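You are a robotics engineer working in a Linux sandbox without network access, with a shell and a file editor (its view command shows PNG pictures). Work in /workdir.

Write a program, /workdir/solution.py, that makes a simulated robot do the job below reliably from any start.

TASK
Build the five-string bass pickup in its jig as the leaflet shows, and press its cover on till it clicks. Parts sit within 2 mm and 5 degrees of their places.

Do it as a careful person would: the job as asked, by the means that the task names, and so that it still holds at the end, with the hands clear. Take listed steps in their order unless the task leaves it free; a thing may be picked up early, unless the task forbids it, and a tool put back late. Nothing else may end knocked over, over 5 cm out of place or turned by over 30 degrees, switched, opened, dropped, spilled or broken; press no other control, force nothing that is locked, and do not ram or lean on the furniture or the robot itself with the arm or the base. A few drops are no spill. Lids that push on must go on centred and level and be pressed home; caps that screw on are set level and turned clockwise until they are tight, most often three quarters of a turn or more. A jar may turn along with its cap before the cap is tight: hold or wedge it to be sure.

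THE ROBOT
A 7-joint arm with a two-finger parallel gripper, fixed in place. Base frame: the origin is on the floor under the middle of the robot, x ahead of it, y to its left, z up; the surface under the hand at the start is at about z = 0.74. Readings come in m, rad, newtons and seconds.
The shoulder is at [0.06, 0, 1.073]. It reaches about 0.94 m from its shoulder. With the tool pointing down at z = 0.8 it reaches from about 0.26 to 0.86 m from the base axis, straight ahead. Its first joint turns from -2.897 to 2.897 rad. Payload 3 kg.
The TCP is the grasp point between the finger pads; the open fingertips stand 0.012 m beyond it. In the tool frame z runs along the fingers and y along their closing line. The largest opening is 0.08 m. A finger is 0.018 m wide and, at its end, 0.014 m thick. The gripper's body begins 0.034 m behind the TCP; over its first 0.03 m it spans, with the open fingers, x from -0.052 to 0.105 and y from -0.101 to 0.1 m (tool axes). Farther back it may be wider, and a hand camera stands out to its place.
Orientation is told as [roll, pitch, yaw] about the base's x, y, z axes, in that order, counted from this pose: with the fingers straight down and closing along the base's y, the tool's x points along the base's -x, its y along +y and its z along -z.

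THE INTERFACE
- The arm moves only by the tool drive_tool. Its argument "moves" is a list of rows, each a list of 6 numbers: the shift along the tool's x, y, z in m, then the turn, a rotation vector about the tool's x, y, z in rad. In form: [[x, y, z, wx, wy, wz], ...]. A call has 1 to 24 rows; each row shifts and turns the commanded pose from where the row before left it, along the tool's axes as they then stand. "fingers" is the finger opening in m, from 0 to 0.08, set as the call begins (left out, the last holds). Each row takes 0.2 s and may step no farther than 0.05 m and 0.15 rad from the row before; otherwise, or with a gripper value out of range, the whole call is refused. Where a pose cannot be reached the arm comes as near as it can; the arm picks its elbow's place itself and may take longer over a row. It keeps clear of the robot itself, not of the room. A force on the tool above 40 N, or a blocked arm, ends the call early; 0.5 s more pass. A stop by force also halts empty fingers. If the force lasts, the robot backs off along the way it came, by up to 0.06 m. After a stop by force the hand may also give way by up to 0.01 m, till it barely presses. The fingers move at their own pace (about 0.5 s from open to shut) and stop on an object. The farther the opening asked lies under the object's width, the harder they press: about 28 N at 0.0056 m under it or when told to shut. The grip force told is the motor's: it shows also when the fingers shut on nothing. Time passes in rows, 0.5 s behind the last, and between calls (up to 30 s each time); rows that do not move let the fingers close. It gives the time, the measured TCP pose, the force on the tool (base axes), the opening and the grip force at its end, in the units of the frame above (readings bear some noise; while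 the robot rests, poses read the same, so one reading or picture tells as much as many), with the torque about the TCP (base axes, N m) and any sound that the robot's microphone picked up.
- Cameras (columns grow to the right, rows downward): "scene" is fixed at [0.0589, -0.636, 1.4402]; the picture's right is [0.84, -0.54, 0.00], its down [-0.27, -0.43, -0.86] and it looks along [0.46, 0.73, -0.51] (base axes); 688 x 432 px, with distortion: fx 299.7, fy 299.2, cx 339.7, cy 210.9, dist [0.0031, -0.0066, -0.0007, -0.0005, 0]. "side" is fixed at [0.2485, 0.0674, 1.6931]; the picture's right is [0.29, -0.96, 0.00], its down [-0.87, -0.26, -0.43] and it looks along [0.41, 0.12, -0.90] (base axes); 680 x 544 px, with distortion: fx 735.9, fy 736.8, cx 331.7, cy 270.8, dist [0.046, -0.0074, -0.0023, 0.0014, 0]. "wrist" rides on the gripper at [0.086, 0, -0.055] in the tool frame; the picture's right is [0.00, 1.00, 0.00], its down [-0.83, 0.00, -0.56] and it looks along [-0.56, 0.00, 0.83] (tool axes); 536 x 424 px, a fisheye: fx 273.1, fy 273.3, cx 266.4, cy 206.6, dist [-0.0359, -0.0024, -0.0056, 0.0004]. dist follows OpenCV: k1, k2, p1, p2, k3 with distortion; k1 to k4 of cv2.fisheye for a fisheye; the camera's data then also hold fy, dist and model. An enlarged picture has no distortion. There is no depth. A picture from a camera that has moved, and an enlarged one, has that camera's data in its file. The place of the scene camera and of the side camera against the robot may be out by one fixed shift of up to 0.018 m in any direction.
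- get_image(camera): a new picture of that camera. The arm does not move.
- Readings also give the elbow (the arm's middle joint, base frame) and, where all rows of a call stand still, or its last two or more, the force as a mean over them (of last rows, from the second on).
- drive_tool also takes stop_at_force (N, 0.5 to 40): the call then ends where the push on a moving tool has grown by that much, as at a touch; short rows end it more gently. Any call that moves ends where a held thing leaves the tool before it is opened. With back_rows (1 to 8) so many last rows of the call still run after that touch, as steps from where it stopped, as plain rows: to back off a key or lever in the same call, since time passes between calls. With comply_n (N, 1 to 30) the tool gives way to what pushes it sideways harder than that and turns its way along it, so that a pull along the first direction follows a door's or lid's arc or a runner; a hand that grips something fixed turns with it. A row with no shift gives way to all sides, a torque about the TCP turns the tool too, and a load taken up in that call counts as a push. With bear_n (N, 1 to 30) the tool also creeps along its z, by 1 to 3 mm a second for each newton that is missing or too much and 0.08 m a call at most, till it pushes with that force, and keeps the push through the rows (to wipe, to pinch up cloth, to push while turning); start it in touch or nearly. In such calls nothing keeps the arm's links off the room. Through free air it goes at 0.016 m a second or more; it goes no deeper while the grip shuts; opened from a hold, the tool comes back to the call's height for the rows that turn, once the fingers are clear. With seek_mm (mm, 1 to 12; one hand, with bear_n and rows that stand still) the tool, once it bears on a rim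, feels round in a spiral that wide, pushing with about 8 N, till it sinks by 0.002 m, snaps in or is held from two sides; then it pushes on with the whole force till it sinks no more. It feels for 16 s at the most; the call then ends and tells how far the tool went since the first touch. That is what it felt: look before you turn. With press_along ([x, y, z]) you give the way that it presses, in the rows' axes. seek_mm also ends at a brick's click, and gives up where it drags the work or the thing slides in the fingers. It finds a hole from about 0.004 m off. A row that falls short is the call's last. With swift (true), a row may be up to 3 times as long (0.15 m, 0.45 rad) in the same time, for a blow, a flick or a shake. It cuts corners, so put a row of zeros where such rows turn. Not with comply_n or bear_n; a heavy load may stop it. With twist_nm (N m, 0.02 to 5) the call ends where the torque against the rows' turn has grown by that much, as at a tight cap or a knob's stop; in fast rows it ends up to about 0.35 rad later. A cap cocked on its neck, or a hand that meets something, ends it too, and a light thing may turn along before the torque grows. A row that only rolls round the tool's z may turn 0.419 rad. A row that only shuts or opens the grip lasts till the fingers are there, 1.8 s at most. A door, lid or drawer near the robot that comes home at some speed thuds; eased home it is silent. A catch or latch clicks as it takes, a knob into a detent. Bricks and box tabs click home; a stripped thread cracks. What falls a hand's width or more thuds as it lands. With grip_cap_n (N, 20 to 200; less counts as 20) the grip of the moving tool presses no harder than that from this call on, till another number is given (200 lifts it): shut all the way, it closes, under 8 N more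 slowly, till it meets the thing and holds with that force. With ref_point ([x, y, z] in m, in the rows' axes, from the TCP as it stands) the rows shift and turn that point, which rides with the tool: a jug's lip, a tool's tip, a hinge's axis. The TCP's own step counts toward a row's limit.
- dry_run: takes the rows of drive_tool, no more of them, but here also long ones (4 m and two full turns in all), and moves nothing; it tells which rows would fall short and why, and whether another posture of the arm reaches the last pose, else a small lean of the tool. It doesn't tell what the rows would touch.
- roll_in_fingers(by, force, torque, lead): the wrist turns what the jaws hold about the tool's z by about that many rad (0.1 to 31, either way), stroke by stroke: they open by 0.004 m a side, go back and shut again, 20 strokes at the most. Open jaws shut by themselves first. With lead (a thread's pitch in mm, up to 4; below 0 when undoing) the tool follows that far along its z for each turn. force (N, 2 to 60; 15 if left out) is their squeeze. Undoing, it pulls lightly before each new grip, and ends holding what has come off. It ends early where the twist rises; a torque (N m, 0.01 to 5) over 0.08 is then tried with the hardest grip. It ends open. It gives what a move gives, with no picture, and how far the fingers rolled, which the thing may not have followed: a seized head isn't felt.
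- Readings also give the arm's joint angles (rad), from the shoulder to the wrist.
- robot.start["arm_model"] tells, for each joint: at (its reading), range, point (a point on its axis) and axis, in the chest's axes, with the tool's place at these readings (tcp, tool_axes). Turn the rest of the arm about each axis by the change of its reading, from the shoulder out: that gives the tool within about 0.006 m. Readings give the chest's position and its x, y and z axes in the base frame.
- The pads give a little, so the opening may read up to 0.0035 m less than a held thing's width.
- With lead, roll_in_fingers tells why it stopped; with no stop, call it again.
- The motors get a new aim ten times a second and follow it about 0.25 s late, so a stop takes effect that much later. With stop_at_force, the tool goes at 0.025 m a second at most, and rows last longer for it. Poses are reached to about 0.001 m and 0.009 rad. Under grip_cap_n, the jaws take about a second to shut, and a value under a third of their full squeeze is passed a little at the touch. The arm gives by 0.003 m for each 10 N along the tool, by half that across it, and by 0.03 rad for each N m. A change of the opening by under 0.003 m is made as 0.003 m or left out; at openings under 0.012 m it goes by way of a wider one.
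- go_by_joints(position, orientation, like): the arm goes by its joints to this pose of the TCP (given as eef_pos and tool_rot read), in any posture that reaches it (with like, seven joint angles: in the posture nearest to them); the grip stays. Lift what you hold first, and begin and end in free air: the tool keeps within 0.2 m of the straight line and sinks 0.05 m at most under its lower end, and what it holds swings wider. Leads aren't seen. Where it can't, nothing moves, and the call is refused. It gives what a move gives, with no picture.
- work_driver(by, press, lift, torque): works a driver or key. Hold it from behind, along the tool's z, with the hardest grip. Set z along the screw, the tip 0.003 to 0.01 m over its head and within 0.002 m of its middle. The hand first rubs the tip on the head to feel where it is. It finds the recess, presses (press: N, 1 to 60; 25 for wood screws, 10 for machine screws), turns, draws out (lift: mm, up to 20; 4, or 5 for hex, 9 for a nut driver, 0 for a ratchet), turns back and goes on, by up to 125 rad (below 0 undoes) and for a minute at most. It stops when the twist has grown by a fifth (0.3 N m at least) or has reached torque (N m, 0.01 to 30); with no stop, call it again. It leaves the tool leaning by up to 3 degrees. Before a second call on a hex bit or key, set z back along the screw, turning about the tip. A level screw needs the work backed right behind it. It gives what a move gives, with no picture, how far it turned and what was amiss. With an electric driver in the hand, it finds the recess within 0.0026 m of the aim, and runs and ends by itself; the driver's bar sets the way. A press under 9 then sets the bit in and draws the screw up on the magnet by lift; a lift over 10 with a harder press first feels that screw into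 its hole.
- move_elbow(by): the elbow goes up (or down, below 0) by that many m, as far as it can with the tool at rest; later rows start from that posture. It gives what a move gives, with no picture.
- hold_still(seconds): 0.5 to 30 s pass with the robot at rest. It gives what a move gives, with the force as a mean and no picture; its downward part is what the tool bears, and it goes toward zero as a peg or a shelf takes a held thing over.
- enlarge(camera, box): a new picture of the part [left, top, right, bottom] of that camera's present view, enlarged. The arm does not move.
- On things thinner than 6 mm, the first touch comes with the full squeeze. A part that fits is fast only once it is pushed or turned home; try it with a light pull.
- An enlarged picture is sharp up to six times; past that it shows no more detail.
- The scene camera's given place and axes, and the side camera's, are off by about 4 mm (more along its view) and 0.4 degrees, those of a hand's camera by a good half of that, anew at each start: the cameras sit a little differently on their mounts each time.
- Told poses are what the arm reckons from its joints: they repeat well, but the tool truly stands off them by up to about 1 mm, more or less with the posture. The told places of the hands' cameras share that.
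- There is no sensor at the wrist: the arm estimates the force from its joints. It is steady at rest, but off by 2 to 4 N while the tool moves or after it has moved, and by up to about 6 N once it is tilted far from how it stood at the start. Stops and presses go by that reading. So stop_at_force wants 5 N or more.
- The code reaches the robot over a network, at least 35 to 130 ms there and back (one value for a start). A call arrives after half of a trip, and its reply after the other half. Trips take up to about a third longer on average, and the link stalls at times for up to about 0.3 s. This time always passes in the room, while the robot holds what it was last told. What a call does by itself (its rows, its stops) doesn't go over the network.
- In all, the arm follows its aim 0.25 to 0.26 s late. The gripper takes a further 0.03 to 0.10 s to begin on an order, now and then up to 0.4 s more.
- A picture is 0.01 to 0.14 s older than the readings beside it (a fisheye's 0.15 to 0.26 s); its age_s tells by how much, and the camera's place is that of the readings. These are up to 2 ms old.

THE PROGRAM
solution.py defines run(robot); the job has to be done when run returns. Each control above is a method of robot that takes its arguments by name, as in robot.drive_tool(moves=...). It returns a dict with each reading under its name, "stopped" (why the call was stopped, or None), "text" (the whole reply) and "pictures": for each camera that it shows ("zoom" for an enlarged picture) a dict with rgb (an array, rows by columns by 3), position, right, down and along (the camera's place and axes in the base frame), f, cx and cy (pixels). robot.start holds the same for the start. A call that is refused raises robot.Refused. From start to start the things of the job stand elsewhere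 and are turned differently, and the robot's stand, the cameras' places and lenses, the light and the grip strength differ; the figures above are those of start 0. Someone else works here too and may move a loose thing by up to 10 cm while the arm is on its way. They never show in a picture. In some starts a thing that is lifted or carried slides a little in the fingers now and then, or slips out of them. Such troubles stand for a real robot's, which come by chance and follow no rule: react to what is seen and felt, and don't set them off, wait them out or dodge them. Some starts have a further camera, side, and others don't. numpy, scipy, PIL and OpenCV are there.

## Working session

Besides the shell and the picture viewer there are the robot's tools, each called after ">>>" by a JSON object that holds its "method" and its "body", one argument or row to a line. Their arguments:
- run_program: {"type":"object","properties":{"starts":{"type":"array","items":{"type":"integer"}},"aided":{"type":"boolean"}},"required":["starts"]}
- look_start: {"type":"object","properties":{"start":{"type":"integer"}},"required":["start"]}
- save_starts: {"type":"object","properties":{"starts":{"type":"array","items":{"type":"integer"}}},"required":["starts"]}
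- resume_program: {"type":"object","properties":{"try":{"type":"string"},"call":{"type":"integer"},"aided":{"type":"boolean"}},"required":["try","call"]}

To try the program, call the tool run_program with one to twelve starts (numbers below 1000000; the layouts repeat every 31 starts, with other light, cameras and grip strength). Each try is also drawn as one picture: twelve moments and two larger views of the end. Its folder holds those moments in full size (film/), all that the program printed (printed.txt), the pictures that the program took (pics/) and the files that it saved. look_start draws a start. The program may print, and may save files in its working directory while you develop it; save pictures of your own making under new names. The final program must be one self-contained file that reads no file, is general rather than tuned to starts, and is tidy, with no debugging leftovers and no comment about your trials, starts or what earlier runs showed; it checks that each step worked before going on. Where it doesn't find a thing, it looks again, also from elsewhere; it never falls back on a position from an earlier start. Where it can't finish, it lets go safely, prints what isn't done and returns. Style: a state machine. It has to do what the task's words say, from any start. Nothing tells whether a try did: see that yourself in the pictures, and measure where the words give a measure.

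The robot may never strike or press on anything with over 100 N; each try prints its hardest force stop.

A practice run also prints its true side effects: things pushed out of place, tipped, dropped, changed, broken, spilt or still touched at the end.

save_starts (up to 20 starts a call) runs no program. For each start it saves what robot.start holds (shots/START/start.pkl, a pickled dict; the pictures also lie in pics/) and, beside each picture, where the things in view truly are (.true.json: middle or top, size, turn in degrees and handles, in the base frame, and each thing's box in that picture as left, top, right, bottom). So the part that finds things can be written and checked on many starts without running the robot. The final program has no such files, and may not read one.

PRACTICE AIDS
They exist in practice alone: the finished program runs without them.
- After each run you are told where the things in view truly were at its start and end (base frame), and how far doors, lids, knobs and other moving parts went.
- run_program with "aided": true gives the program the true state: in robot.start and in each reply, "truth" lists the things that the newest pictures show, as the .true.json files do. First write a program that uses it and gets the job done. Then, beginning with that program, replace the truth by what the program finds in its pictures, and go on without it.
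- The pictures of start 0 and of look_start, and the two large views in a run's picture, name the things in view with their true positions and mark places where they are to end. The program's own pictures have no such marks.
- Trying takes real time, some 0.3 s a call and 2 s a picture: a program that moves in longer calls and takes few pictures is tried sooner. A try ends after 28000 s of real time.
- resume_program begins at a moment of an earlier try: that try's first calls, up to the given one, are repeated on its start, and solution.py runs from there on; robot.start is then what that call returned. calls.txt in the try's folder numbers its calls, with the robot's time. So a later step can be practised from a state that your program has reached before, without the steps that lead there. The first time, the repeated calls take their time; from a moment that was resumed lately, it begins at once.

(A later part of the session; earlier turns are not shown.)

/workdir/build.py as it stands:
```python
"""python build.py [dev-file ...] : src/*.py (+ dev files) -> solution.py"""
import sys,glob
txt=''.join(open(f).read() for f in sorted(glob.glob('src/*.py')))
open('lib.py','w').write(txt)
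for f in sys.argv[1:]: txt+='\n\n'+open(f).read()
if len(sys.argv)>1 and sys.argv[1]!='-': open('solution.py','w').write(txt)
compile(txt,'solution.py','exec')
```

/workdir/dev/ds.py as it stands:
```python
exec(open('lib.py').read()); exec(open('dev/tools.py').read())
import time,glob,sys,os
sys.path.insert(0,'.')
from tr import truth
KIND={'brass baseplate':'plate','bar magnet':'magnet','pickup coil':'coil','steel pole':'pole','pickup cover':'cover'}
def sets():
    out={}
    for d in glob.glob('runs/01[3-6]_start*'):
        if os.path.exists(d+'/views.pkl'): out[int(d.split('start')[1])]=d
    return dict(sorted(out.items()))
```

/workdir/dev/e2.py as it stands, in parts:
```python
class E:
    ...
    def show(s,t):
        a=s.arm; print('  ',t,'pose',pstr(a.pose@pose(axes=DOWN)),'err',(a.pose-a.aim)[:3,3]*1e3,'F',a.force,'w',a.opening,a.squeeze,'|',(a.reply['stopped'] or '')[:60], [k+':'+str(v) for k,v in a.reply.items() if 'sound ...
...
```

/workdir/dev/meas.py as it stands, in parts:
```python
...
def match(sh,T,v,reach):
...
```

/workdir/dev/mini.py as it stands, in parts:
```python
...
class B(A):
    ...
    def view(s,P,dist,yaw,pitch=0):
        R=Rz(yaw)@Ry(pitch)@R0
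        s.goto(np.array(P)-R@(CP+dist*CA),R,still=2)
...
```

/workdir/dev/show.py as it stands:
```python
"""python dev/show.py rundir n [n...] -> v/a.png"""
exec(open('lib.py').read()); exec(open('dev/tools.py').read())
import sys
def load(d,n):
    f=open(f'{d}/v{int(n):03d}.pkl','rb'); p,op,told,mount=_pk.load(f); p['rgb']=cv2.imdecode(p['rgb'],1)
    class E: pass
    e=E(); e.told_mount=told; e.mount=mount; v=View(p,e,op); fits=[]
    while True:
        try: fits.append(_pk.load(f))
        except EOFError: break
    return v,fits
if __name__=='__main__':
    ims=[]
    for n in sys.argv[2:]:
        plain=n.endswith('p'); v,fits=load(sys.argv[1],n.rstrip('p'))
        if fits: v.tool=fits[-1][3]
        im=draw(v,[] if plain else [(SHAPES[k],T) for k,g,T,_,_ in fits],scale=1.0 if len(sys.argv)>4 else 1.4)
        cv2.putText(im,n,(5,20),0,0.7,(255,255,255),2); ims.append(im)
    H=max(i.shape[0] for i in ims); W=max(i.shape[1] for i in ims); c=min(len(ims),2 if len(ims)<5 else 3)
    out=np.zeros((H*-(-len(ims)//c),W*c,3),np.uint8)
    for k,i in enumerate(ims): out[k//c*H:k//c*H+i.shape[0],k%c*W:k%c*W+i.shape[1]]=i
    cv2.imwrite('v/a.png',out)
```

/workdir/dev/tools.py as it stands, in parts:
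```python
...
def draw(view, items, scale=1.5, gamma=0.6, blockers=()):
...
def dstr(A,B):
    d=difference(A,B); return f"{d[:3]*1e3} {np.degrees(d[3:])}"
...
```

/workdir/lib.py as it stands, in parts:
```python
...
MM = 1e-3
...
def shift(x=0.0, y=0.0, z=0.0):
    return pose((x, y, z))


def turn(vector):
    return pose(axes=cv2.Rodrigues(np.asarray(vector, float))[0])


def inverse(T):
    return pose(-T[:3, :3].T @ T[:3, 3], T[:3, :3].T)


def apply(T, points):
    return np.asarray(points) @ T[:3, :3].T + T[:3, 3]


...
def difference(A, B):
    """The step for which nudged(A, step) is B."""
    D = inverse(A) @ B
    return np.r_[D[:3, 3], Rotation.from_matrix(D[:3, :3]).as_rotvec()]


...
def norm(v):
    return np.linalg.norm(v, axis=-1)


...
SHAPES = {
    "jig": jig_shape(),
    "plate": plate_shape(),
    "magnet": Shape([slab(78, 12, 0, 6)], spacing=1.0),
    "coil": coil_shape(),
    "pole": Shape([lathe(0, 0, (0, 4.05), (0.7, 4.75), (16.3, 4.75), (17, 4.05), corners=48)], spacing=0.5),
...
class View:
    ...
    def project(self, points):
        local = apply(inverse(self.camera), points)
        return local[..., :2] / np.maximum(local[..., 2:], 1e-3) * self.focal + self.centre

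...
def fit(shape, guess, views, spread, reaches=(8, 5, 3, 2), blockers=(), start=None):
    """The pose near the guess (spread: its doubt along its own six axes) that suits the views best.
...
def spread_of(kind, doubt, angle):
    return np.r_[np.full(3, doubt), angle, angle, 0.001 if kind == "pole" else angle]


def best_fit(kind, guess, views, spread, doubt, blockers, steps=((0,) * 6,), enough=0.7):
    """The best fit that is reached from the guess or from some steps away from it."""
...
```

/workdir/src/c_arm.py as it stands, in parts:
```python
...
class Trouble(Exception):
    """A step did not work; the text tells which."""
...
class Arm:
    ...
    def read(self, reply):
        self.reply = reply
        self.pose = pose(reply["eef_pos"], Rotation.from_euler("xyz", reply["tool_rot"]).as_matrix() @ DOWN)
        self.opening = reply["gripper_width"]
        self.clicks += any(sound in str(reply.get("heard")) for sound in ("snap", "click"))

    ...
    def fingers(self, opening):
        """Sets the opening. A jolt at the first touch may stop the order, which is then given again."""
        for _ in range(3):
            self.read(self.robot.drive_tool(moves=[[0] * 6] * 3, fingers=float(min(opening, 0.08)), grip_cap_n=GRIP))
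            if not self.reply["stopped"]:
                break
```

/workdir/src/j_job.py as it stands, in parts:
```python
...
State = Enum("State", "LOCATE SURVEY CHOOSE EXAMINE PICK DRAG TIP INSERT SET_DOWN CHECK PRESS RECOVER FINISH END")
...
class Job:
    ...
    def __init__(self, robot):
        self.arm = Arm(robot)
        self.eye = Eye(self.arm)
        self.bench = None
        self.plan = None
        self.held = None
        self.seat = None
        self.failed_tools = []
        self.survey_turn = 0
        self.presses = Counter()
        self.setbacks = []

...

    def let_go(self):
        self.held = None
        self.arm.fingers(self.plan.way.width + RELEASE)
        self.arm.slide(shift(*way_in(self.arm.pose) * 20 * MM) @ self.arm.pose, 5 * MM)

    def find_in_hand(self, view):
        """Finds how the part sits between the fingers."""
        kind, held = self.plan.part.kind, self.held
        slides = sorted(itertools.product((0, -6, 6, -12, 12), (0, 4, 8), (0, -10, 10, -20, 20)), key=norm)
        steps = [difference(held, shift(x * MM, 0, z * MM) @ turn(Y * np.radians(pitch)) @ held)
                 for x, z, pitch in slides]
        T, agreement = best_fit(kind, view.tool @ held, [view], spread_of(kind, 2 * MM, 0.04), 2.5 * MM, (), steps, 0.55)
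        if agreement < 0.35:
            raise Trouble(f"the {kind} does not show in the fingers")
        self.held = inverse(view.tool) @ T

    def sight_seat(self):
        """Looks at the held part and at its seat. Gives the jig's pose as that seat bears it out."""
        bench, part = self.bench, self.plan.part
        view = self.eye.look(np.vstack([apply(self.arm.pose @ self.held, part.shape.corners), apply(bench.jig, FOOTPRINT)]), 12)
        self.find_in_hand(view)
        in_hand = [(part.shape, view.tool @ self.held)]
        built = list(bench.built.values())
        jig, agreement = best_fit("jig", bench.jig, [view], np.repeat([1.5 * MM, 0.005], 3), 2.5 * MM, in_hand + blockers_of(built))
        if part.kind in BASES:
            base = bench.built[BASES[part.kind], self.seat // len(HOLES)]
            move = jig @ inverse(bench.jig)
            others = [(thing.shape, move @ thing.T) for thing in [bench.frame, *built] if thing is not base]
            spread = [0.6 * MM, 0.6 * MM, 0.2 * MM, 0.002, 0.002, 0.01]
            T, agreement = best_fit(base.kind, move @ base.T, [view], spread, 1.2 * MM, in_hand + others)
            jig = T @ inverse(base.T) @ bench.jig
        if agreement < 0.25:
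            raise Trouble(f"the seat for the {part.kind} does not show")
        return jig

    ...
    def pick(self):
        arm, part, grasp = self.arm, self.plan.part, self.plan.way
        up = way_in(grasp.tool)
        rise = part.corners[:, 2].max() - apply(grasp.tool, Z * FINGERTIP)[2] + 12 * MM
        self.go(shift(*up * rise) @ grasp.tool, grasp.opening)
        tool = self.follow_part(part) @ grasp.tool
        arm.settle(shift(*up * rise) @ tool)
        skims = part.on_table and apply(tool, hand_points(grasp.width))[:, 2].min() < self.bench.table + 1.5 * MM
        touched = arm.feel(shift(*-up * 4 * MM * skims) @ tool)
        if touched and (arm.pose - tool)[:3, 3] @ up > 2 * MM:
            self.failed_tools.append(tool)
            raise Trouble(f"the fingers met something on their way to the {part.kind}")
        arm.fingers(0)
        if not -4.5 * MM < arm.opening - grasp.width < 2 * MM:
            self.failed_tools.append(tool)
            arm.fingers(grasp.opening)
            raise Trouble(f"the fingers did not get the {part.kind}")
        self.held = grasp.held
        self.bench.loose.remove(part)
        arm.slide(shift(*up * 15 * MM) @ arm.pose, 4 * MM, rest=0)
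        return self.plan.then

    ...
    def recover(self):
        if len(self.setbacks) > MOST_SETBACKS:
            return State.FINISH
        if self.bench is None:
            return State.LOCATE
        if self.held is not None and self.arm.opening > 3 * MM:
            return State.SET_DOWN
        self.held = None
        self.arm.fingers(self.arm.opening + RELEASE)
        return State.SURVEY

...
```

```bash
cd /workdir && grep -n -B32 -A22 "== set_down" runs/023_start174/log.txt | cut -c1-200; cat dev/t_leaf.py; ls v | head -80
```

```text
392-      fit jig v[133] [-0.26  0.13 -0.13] [-0.07  0.08  0.01] 0.73
393-      fit coil v[133] [-0.22 -0.21 -0.04] [-0.01 -0.01 -0.16] 0.70
394-      fit pole v[134] [-0.45 -0.08  0.33] [-0.72  0.07 -0.  ] 0.63
395-      fit jig v[134] [-0.25  0.17 -0.11] [ 0.01 -0.   -0.03] 0.77
396-      fit coil v[134] [-0.23 -0.27 -0.1 ] [-0.03 -0.    0.22] 0.73
397-      centred in 3: [-0.15  0.24  0.21] [-0.11 -1.52 -0.44]
398-      feel 6 True left [-0.4   0.2  -9.72] F [-1.8 -0.9 -2.7]
399-      fit pole v[135] [-0.16  0.01  0.14] [-0.31 -0.32 -0.  ] 0.61
400-      fit jig v[135] [-0.07  0.21  0.04] [ 0.02  0.01 -0.04] 0.76
401-      fit coil v[135] [ 0.18 -0.32 -0.1 ] [-0.01 -0.01  0.23] 0.73
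402-      centred in 0: [-0.15 -0.05  0.47] [-0.21 -0.45 -0.45]
403-      feel 6 True left [-0.8  -0.1  -9.69] F [-2.2 -1.5 -1. ]
404-      fit pole v[136] [-0.44  0.08  0.43] [-0.04 -0.14  0.  ] 0.62
405-      fit jig v[136] [-0.12  0.37 -0.04] [-0.01 -0.   -0.03] 0.76
406-      fit coil v[136] [ 0.1  -0.2  -0.11] [-0.03 -0.01  0.28] 0.72
407-      centred in 2: [-0.05 -0.1   0.84] [ 0.55 -1.73 -0.07]
408-      feel 6 True left [ -0.6    0.   -10.36] F [-1.3 -1.8 -1.6]
409-      fit pole v[137] [-0.16  0.08  0.2 ] [-0.16 -0.43 -0.  ] 0.64
410-      fit jig v[137] [-0.13  0.04  0.14] [ 0.02  0.02 -0.04] 0.76
411-      fit coil v[137] [-0.23 -0.14 -0.1 ] [-0.02 -0.    0.27] 0.74
412-      centred in 1: [ 0.25 -0.24  0.88] [-0.01  0.12 -0.08]
413-      feel 6 True left [ -0.6   0.3 -10.5] F [-0.6 -0.9 -0.8]
414-      fit pole v[138] [ 0.09 -0.09 -0.09] [-0.17 -0.03 -0.  ] 0.59
415-      fit jig v[138] [-0.4   0.06  0.37] [ 0.03  0.02 -0.02] 0.76
416-      fit coil v[138] [-0.14 -0.27 -0.11] [-0.01 -0.01  0.28] 0.74
417-      centred in 2: [0.15 0.35 0.79] [ 1.11  1.12 -0.11]
418-      feel 6 True left [ -0.6   -0.3  -10.21] F [-0.4 -1.3 -1. ]
419-      fit pole v[139] [ 0.43 -0.1  -0.36] [-0.11 -0.27 -0.  ] 0.58
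420-      fit jig v[139] [-0.22 -0.01 -0.06] [-0.01  0.01 -0.04] 0.76
421-      fit coil v[139] [-0.42  0.04 -0.09] [-0.03 -0.    0.3 ] 0.69
422-      centred in 4: [ 0.26 -0.06  0.62] [-0.24 -0.11  0.18]
423-      feel 6 True left [ -0.1    0.   -10.14] F [-1.8 -1.8 -0.8]
424:== set_down call531 t874 pole
425-      feel 6 True left [ -0.34   0.53 -11.69] F [-2.  -1.6 -1.4]
426-      let go at [-184.71   53.91  -26.3 ] [ -0.2   -0.29 -15.29]
427-      fingers 13.5 -> 13.2 z 763.5 grip 0.0
428-== choose call537 t886 pole
429-    PICK State.INSERT pole [ 418.25 -214.86  748.38] 0.2s
430-    held [ 0.  0. 22.] rot [ 0.  0. 15.] open 24
431-== examine call537 t886 pole
432-      seen pole v140 [4.11 0.93 0.  ] 0.73 True tilt 0.0
433-== choose call541 t891 pole
434-    PICK State.INSERT pole [ 422.37 -213.93  748.38] 0.2s
435-    held [-0.  0. 22.] rot [ 0.  0. 15.] open 24
436-== pick call541 t891 pole
437-      fit pole v[141] [-0.    0.42  0.06] [ 0. -0.  0.] 0.61
438-      feel 6 False left [ 0.17 -0.61  0.14] F [-0.6 -1.7 -1.4]
439-      fingers 0.0 -> 8.7 z 761.8 grip 25.7
440-== insert call549 t904 pole
441-      fit pole v[142] [ 0.02  0.06 -0.29] [-0.06  0.07 -0.  ] 0.80
442-      fit jig v[142] [-0.02  0.01  0.13] [-0.1   0.07  0.01] 0.75
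443-      fit coil v[142] [-0.22 -0.34  0.01] [-0.   -0.01  0.13] 0.72
444-      fit pole v[143] [-0.22 -0.06  0.12] [-0.02  0.18  0.  ] 0.80
445-      fit jig v[143] [-0.26  0.18  0.1 ] [-0.06  0.12  0.  ] 0.74
446-      fit coil v[143] [-0.25 -0.17 -0.02] [-0.02 -0.01 -0.08] 0.71
exec(open('dev/ds.py').read())
ims=[]
for s,d in sets().items():
    e,vs,x=load_views(d); J=x['jig']; vs=vs[x['n1']:]
    G=grid([-0.5,0.13],[0.5,0.40],2e-3); w=len(np.unique(G[:,0])); P=apply(J,np.c_[G,0*G[:,0]]); acc=0;n=0
    for v in vs:
        u=v.project(P).reshape(-1,w,2).astype(np.float32); m=cv2.remap(v.clear_mask(),u[...,0],u[...,1],1)[...,None]
        acc=acc+m*cv2.remap(v.rgb,u[...,0],u[...,1],1); n=n+m
    im=np.ascontiguousarray((acc/np.maximum(n,1e-3))[::-1,:,::-1].clip(0,255).astype(np.uint8))
    for d in (0.2,0.25): cv2.line(im,(0,int((0.40-d)/2e-3)),(20,int((0.40-d)/2e-3)),(0,255,0))
    cv2.putText(im,str(s%31),(25,130),0,0.6,(0,255,255),2); ims.append(im)
ims+= [0*im]*2
cv2.imwrite('v/a.png',np.vstack([np.hstack(ims[i:i+3]) for i in range(0,len(ims),3)]))
_resume.py
a.png
b.png
c.png
known0.pkl
known1.pkl
known10.pkl
known11.pkl
known12.pkl
known13.pkl
known14.pkl
known15.pkl
known16.pkl
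known17.pkl
known18.pkl
known19.pkl
known2.pkl
known20.pkl
known21.pkl
known22.pkl
known23.pkl
known24.pkl
known25.pkl
known26.pkl
known27.pkl
known28.pkl
known29.pkl
known3.pkl
known30.pkl
known4.pkl
known5.pkl
known6.pkl
known7.pkl
known8.pkl
known9.pkl
m_coil.png
m_cover.png
m_holder.png
m_jig.png
m_magnet.png
m_plate.png
m_pole.png
m_tray.png
o1.txt
o2.txt
r0.txt
r1.txt
sheet_scene0.png
sheet_scene1.png
sheet_scene2.png
sheet_side0.png
sheet_side1.png
sheet_side2.png
sheet_wrist0.png
sheet_wrist1.png
sheet_wrist2.png
```

```bash
cd /workdir && sed -n 378,392p runs/023_start174/log.txt | cut -c1-200; python dev/show.py runs/023_start174 133 134 136p 139
```

```text
== choose call478 t806 pole
    PICK State.INSERT pole [ 747.41 -313.38  748.38] 0.3s
    held [-0.  0. 22.] rot [  0.   0. -15.] open 24
== examine call478 t806 pole
      seen pole v131 [-0.02 -0.36 -0.  ] 0.80 True tilt 0.0
== choose call482 t812 pole
    PICK State.INSERT pole [ 747.38 -313.74  748.38] 0.3s
    held [ 0.  0. 22.] rot [  0.   0. -15.] open 24
== pick call482 t812 pole
      fit pole v[132] [-0.27  0.22 -0.3 ] [-0.   -0.01  0.  ] 0.68
      feel 6 False left [-0.29 -0.32 -0.31] F [-0.3 -1.1 -1.6]
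      fingers 0.0 -> 7.8 z 762.4 grip 27.3
== insert call491 t826 pole
      fit pole v[133] [-3.46  1.16  1.5 ] [-0.56  1.96  0.  ] 0.58
      fit jig v[133] [-0.26  0.13 -0.13] [-0.07  0.08  0.01] 0.73
```

View /workdir/v/a.png

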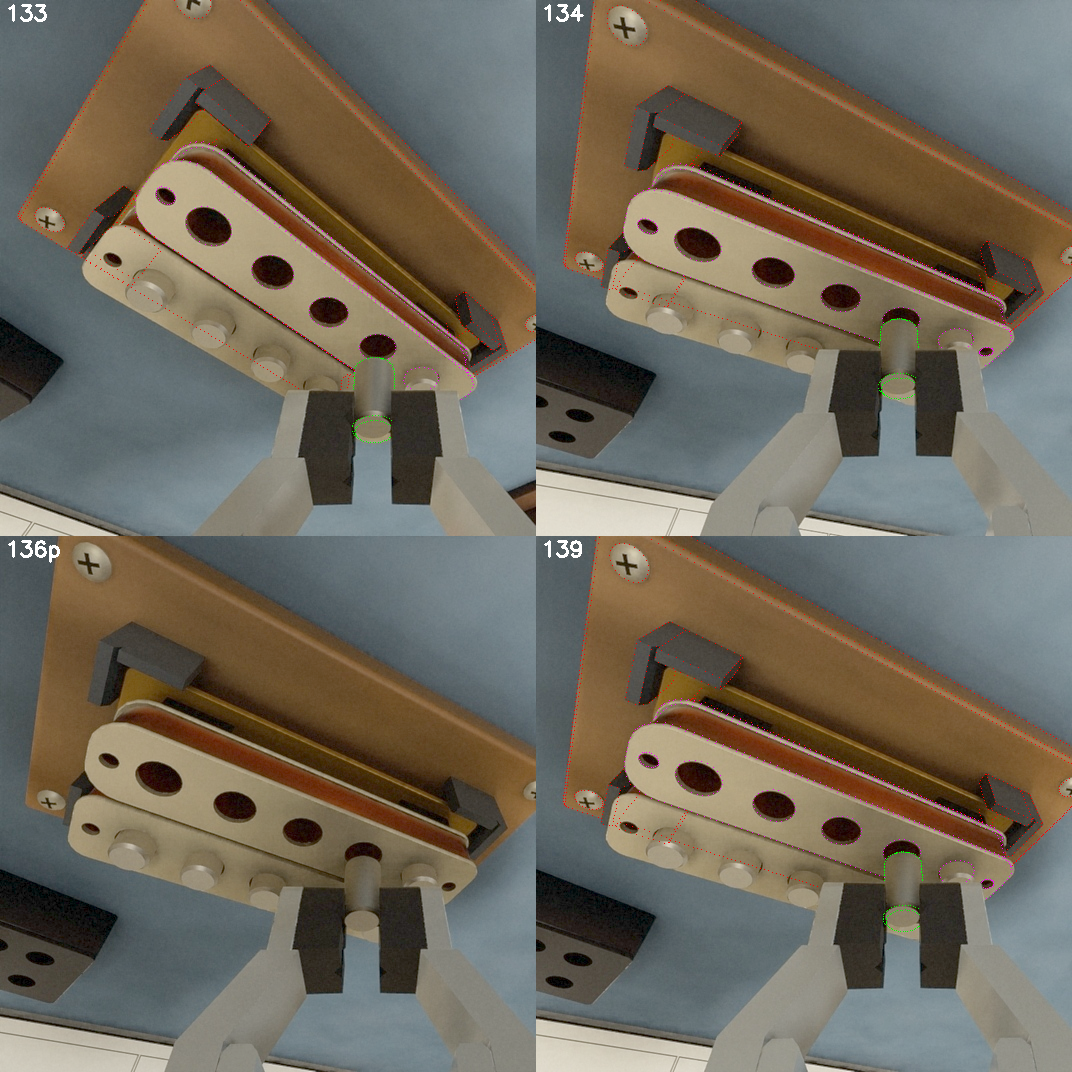

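```bash
cd /workdir && cat > dev/t_hand.py <<'EOF'
import sys,re,glob
exec(open('dev/show.py').read().split("if __name__")[0])
def cases(d):
    L=open(d+'/log.txt').read().split('\n')
    for i,l in enumerate(L):
        if l.startswith('== insert'):
            m=re.match(r'\s+fit (\w+) v\[(\d+)\]',L[i+1])
            if m: yield m.group(1),int(m.group(2))
for d in sys.argv[1:]:
    for kind,n in cases(d):
        v,fits=load(d,n); k,guess,T,tool,_=fits[0]; v.tool=tool
        old=difference(guess,T); oq=fit(SHAPES[kind],T,[v],[1e-6]*6,(2,))[1]
        sp=spread_of(kind,2*MM,0.04); sp[:3]=np.array([0.5 if kind=='pole' else 2,0.5,3])*MM
        slides=sorted(itertools.product((0,3,6,9),(0,-10,10,-20,20)),key=norm)
        held=inverse(v.tool)@guess
        steps=[difference(held,shift(0,0,z*MM)@turn(Y*np.radians(p))@held) for z,p in slides]
        T2,q=best_fit(kind,guess,[v],sp,2.5*MM,(),steps,0.68)
        new=difference(guess,T2)
        if norm((old-new)[:3])>0.5*MM or norm(old[:3])>1.5*MM or q<0.6: print(d[5:],kind,n,'old',dstr(guess,T),f'{oq:.2f}','new',dstr(guess,T2),f'{q:.2f}')
EOF
python build.py; timeout 570 python dev/t_hand.py runs/023_* runs/022_* runs/021_* 2>&1 | cut -c1-220 | tail -60
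```

```text
023_start133 pole 105 old [ 0.52  0.47 -0.59] [ 0.03  0.35 -0.  ] 0.78 new [ 0.32  0.06 -0.22] [ 0.31  0.53 -0.  ] 0.78
023_start133 pole 109 old [0.43 0.75 0.54] [-0.02  0.07 -0.  ] 0.80 new [0.38 0.19 1.01] [0.27 0.15 0.  ] 0.79
023_start133 pole 113 old [ 0.49  1.2  -0.4 ] [-0.44  0.1   0.  ] 0.71 new [0.43 0.36 0.34] [ 0.01  0.39 -0.  ] 0.67
023_start133 pole 121 old [ 0.52  1.21 -0.17] [ 0.08 -0.11  0.  ] 0.77 new [0.49 0.47 0.45] [ 0.46 -0.06  0.  ] 0.74
023_start133 pole 125 old [ 0.18  1.23 -0.41] [-0.17  0.26 -0.  ] 0.78 new [0.34 0.44 0.3 ] [ 0.29  0.61 -0.  ] 0.75
023_start133 pole 129 old [ 0.46  0.64 -0.85] [-0.24  0.45 -0.  ] 0.69 new [ 0.42  0.2  -0.47] [-0.   0.6 -0. ] 0.68
023_start133 pole 133 old [ 1.    1.56 -4.13] [-8.5   2.69 -0.03] 0.55 new [ 0.47 -0.04 -1.98] [ 0.06  0.19 -0.  ] 0.61
023_start133 pole 137 old [ 1.3   2.75 -4.37] [-1.05  0.   -0.  ] 0.49 new [ 0.45  0.08 -1.94] [ 0.33  0.12 -0.  ] 0.55
023_start136 pole 112 old [0.01 1.07 0.39] [0.64 0.18 0.  ] 0.81 new [-0.02  0.34  1.01] [0.88 0.29 0.  ] 0.78
023_start136 pole 124 old [-0.03  0.72 -0.26] [0.61 0.12 0.  ] 0.77 new [-0.02  0.2   0.26] [1.01 0.11 0.  ] 0.77
023_start136 pole 128 old [ 0.09 -0.52 -0.23] [ 1.   -0.02 -0.  ] 0.76 new [ 0.08 -0.07 -0.59] [ 0.59 -0.01  0.  ] 0.76
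023_start136 pole 144 old [ 0.6   0.79 -0.33] [ 0.42 -0.69  0.  ] 0.80 new [0.31 0.3  0.17] [ 0.66 -0.78  0.  ] 0.77
023_start174 pole 133 old [-3.46  1.16  1.5 ] [-0.56  1.96  0.  ] 0.56 new [-0.15  0.06 -1.83] [ 0.01  0.4  -0.  ] 0.72
023_start174 pole 146 old [ 0.08 -0.   -2.34] [-0.43  0.28 -0.  ] 0.65 new [-0.03 -0.04 -2.23] [-0.44  0.26  0.  ] 0.65
023_start176 pole 227 old [-0.95 -0.35 -0.73] [-1.85  2.77  0.  ] 0.78 new [ 0.05 -0.08 -1.28] [-1.66  2.08  0.  ] 0.74
023_start176 pole 240 old [ 1.33  0.52 -2.11] [-0.44  1.37 -0.  ] 0.65 new [ 0.01  0.09 -0.97] [-0.24  0.12  0.  ] 0.75
023_start180 pole 112 old [0.53 0.47 0.12] [-0.07  0.54 -0.  ] 0.76 new [0.08 0.2  0.57] [-0.02  0.3  -0.  ] 0.75
023_start180 pole 116 old [ 0.51  1.04 -0.24] [ 0.07 -0.07  0.  ] 0.81 new [0.12 0.31 0.48] [ 0.41 -0.44  0.  ] 0.79
023_start180 pole 132 old [ 0.95  0.43 -0.17] [-0.07  0.14 -0.  ] 0.84 new [0.24 0.22 0.5 ] [-0.07 -0.37 -0.  ] 0.81
023_start180 pole 145 old [ 1.34  0.12 -2.34] [ 0.2   1.74 -0.  ] 0.68 new [ 0.1   0.14 -1.01] [-0.2  -1.67 -0.  ] 0.64
023_start180 pole 149 old [0.86 0.09 0.45] [-0.14 -0.22 -0.  ] 0.83 new [0.38 0.1  0.86] [-0.12 -0.48 -0.  ] 0.82
Traceback (most recent call last):
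  File "/workdir/dev/t_hand.py", line 10, in <module>
    for kind,n in cases(d):
                  ~~~~~^^^
  File "/workdir/dev/t_hand.py", line 4, in cases
    L=open(d+'/log.txt').read().split('\n')
      ~~~~^^^^^^^^^^^^^^
FileNotFoundError: [Errno 2] No such file or directory: 'runs/022_start136/log.txt'
```

```bash
cd /workdir && cat > dev/t_hand2.py <<'EOF'
import sys
exec(open('dev/show.py').read().split("if __name__")[0])
ims=[]
for a in sys.argv[1:]:
    d,n=a.split(':'); v,fits=load('runs/'+d,n); k,guess,T,tool,_=fits[0]; v.tool=tool
    sp=spread_of(k,2*MM,0.04); sp[:3]=np.array([0.5,0.5,3])*MM
    held=inverse(v.tool)@guess
    steps=[difference(held,shift(0,0,z*MM)@held) for z in (0,3,6,9)]
    T2,q=best_fit(k,guess,[v],sp,2.5*MM,(),steps,0.9)
    c=v.project(apply(guess,SHAPES[k].middle)); row=[]
    for it in ([],[(SHAPES[k],guess)],[(SHAPES[k],T2)]):
        im=draw(v,it,scale=3); x,y=(c*3).astype(int); im=cv2.copyMakeBorder(im,200,200,200,200,0); row.append(im[y+200-170:y+200+170,x+200-120:x+200+120])
    ims.append(np.hstack(row)); print(a,dstr(guess,T2),q)
cv2.imwrite('v/a.png',np.vstack([np.hstack(ims[i:i+2]) for i in range(0,len(ims),2)]))
EOF
python dev/t_hand2.py 023_start133:133 023_start133:137 023_start174:133 023_start174:146 023_start180:145 023_start180:149; grep -n -A8 "fit pole v\[133\]" runs/023_start133/log.txt | cut -c1-150;  grep -n -A9 "fit pole v\[137\]" runs/023_start133/log.txt | cut -c1-150
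```

```text
023_start133:133 [ 0.47 -0.04 -1.98] [ 0.06  0.19 -0.  ] 0.6068334403381151
023_start133:137 [ 0.45  0.08 -1.94] [ 0.33  0.12 -0.  ] 0.5546275789374014
023_start174:133 [-0.15  0.06 -1.83] [ 0.01  0.4  -0.  ] 0.7238865945895394
023_start174:146 [-0.03 -0.04 -2.23] [-0.44  0.26  0.  ] 0.6468883585444093
023_start180:145 [ 0.1   0.14 -1.01] [-0.2  -1.67 -0.  ] 0.6390523451428319
023_start180:149 [0.38 0.1  0.86] [-0.12 -0.48 -0.  ] 0.8162206727558112
407:      fit pole v[133] [ 1.    1.56 -4.13] [-8.5   2.69 -0.03] 0.54
408-      fit jig v[133] [-0.25  0.09  0.04] [-0.08 -0.05 -0.04] 0.74
409-      fit coil v[133] [ 0.4  -0.13 -0.12] [ 0.   -0.01  0.15] 0.57
410-      fit pole v[134] [-0.28 -0.53  0.32] [1.5  1.13 0.  ] 0.63
411-      fit jig v[134] [-0.21 -0.07  0.03] [-0.21 -0.08 -0.07] 0.73
412-      fit coil v[134] [ 0.46 -0.26 -0.11] [ 0.01 -0.01  0.47] 0.55
413-      centred in 2: [-0.14  0.17 -0.06] [ 1.55  0.79 -0.47]
414-      feel 6 True left [-0.2  -1.2  -5.34] F [-0.7  4.9  1.8]
415-      let go at [0.39 1.4  2.37] [ 1.81  0.67 -0.07]
430:      fit pole v[137] [ 1.3   2.75 -4.37] [-1.05  0.   -0.  ] 0.51
431-      fit jig v[137] [0.05 0.03 0.09] [-0.14 -0.16 -0.06] 0.71
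432-      fit coil v[137] [ 0.71 -0.15 -0.16] [ 0.   -0.03  0.46] 0.56
433-      fit pole v[138] [-0.43 -1.68  1.3 ] [0.22 0.01 0.  ] 0.64
434-      fit jig v[138] [0.01 0.12 0.26] [-0.13 -0.1  -0.05] 0.72
435-      fit coil v[138] [ 0.71 -0.29 -0.12] [ 0.01 -0.04  0.27] 0.58
436-      centred in 2: [-0.    0.13 -0.02] [-0.89  0.23  0.03]
437-      feel 6 True left [ 0.2   0.1  -2.08] F [-0.6  0.5  2.1]
438-      let go at [-0.22  0.09 -0.92] [-0.89  0.23  0.03]
439-      fingers 13.5 -> 13.2 z 794.2 grip 0.1
```

View /workdir/v/a.png

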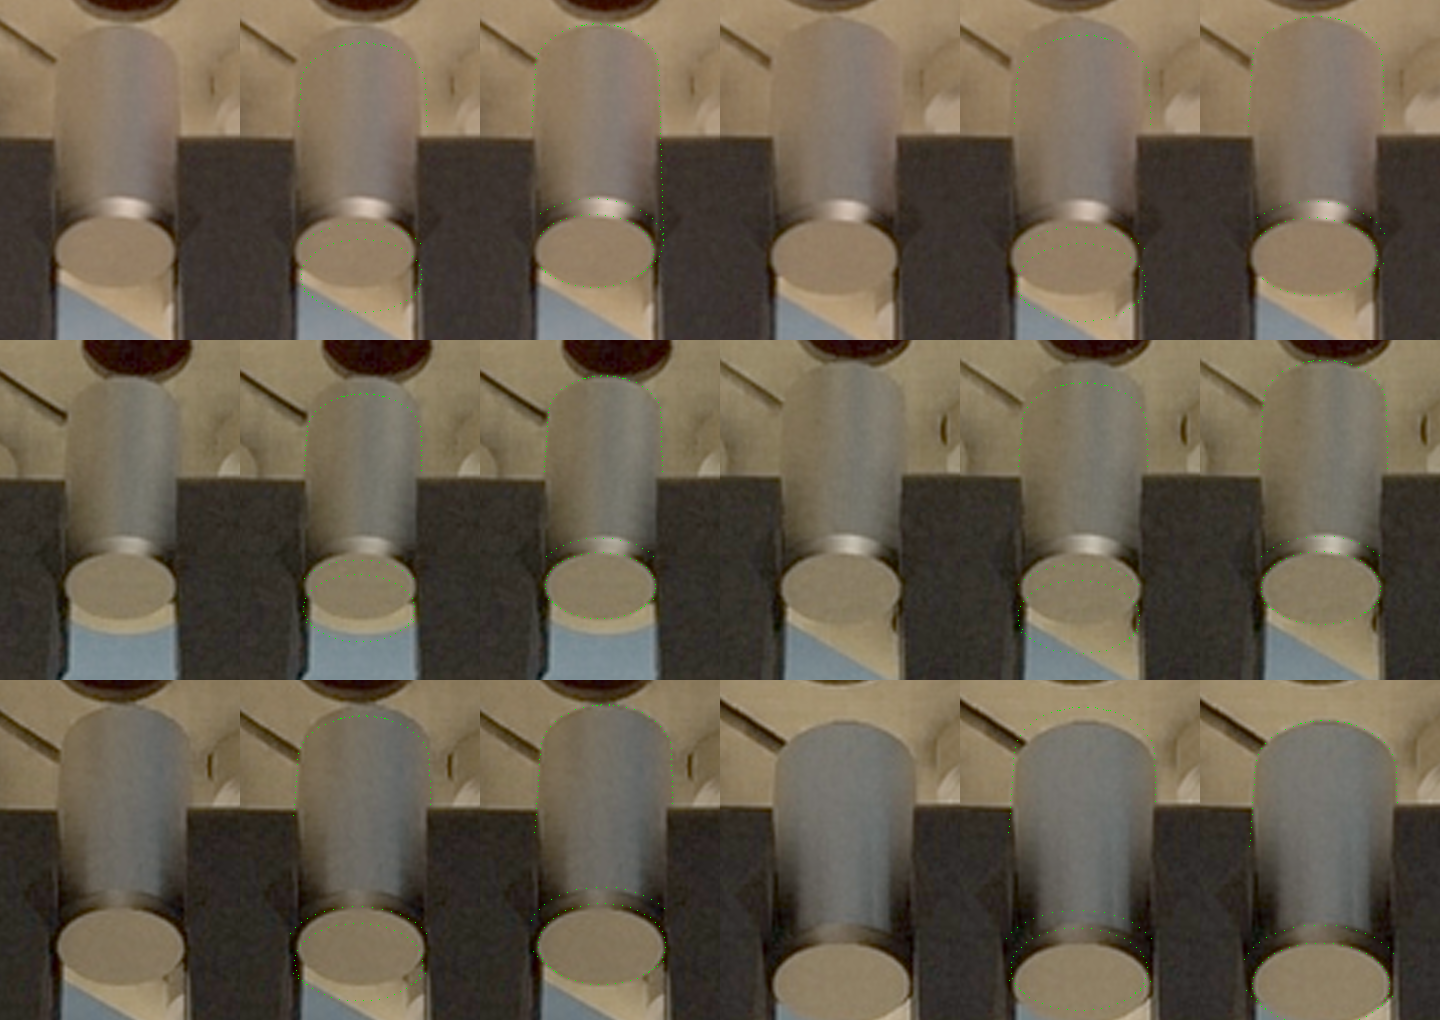

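```bash
cd /workdir && python - <<'EOF'
p='src/j_job.py'; s=open(p).read()
old=s[s.index("    def find_in_hand(self, view):"):s.index("    def sight_seat(self):")]
new='''    def find_in_hand(self, view):
        """Finds how the part sits between the fingers, in which it may have slid or swung."""
        kind, T = self.plan.part.kind, view.tool @ self.gripped
        spread = spread_of(kind, 2 * MM, 0.04)
        if kind == "pole":
            spread[:3] = 0.6 * MM, 0.6 * MM, 1.2 * MM
        moves = itertools.product((0,) if kind == "pole" else (0, -6, 6, -12, 12), (0, 2, 4, 7), (0, -10, 10, -20, 20))
        steps = [difference(T, shift(z=-z * MM) @ view.tool @ shift(x * MM) @ turn(Y * np.radians(pitch)) @ self.gripped)
                 for x, z, pitch in sorted(moves, key=norm)]
        T, agreement = best_fit(kind, T, [view], spread, 2.5 * MM, (), steps, 0.68)
        if agreement < 0.35:
            raise Trouble(f"the {kind} does not show in the fingers")
        self.held = inverse(view.tool) @ T

'''
s=s.replace(old,new)
s=s.replace("        self.held = None\n        self.seat = None","        self.gripped = self.held = None\n        self.seat = None")
s=s.replace('''        arm.fingers(0)
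        if not -4.5 * MM < arm.opening - grasp.width < 2 * MM:
''','''        if not self.grips():
''')
s=s.replace("        self.held = grasp.held\n","        self.gripped = self.held = shift(*difference(arm.pose, tool)[:3] * [1, 0, 1]) @ grasp.held\n")
s=s.replace('''    def let_go(self):''','''    def grips(self):
        """Shuts the fingers and tells whether the part is between them."""
        self.arm.fingers(0)
        return -4.5 * MM < self.arm.opening - self.plan.way.width < 2 * MM

    def let_go(self):''')
s=s.replace("        if self.held is not None and self.arm.opening > 3 * MM:\n            return State.SET_DOWN\n","        if self.held is not None and (self.grips() or self.arm.opening > 3 * MM):\n            return State.SET_DOWN\n")
open(p,'w').write(s)
EOF
grep -n "def recover" -A12 src/j_job.py; grep -n -B3 -A12 "TROUBLE" runs/023_start169/log.txt | cut -c1-200 | head -40
```

```text
329:    def recover(self):
330-        if len(self.setbacks) > MOST_SETBACKS:
331-            return State.FINISH
332-        if self.bench is None:
333-            return State.LOCATE
334-        if self.held is not None and (self.grips() or self.arm.opening > 3 * MM):
335-            return State.SET_DOWN
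336-        self.held = None
337-        self.arm.fingers(self.arm.opening + RELEASE)
338-        return State.SURVEY
339-
340-    def finish(self):
341-        if self.held is not None:
34-      fingers 0.0 -> 50.3 z 752.4 grip 25.3
35-== insert call61 t107 plate
36-      EXTRA {'stopped in row 3': 'the held thing left the tool; the commanded pose is now the measured one'} [-1.4, -0.4, 0.4] [321.2 670.4 819.8]
37:   TROUBLE stopped in row 3: the held thing left the tool; the commanded pose is now the measured one
38-== recover call63 t110 plate
39-== set_down call63 t110 plate
40-      feel 6 True left [ 0.63 -0.25 -8.07] F [-1.2 -0.8  2.4]
41-      fingers 54.8 -> 55.0 z 752.5 grip 0.0
42-== choose call69 t123 plate
43-    PICK State.INSERT plate [ 54.59 493.58 747.83] 0.2s
44-    held [-0.   0.  12.1] rot [0. 0. 0.] open 65
45-== examine call69 t123 plate
46-      seen plate v25 [0.21 0.41 0.  ] 0.00 True tilt 0.0
47-      seen plate v26 [0.24 0.41 0.  ] 0.00 True tilt 0.0
48:   TROUBLE the plate is not where it was seen
49-== recover call77 t136 plate
50-      fingers 84.0 -> 80.0 z 860.1 grip 0.1
51-== survey call78 t138 plate
52-    tray [160.9  652.51 747.33] 0.78 True 
53-    holder [530.81 572.51 746.13] 0.96 True 
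54-    leaflet [316.06 899.87 870.71] 1.00 False toppled
55-    plate [303.88 689.94 747.83] 0.78 True 
56-    cover [599.74 703.37 750.33] 0.84 True 
57-    coil [496.8  660.87 745.83] 0.83 True 
58-    coil [ 78.92 740.83 745.83] 0.81 True 
59-    magnet [190.89 499.99 742.83] 0.82 True 
60-    magnet [252.15 579.52 751.15] 0.84 False 
```

```bash
cd /workdir && python - <<'EOF'
p='src/j_job.py'; s=open(p).read()
old=s[s.index("    def grips(self):"):s.index("    def let_go(self):")]
s=s.replace(old,'')
s=s.replace('''        if not self.grips():
''','''        arm.fingers(0)
        if not -4.5 * MM < arm.opening - grasp.width < 2 * MM:
''')
s=s.replace("        if self.held is not None and (self.grips() or self.arm.opening > 3 * MM):\n            return State.SET_DOWN\n",
"        if self.held is not None:\n            self.arm.fingers(0)\n            if self.arm.opening > 3 * MM:\n                return State.SET_DOWN\n")
open(p,'w').write(s)
EOF
python build.py dev/tools.py dev/trace.py
```

```text
(no output)
```

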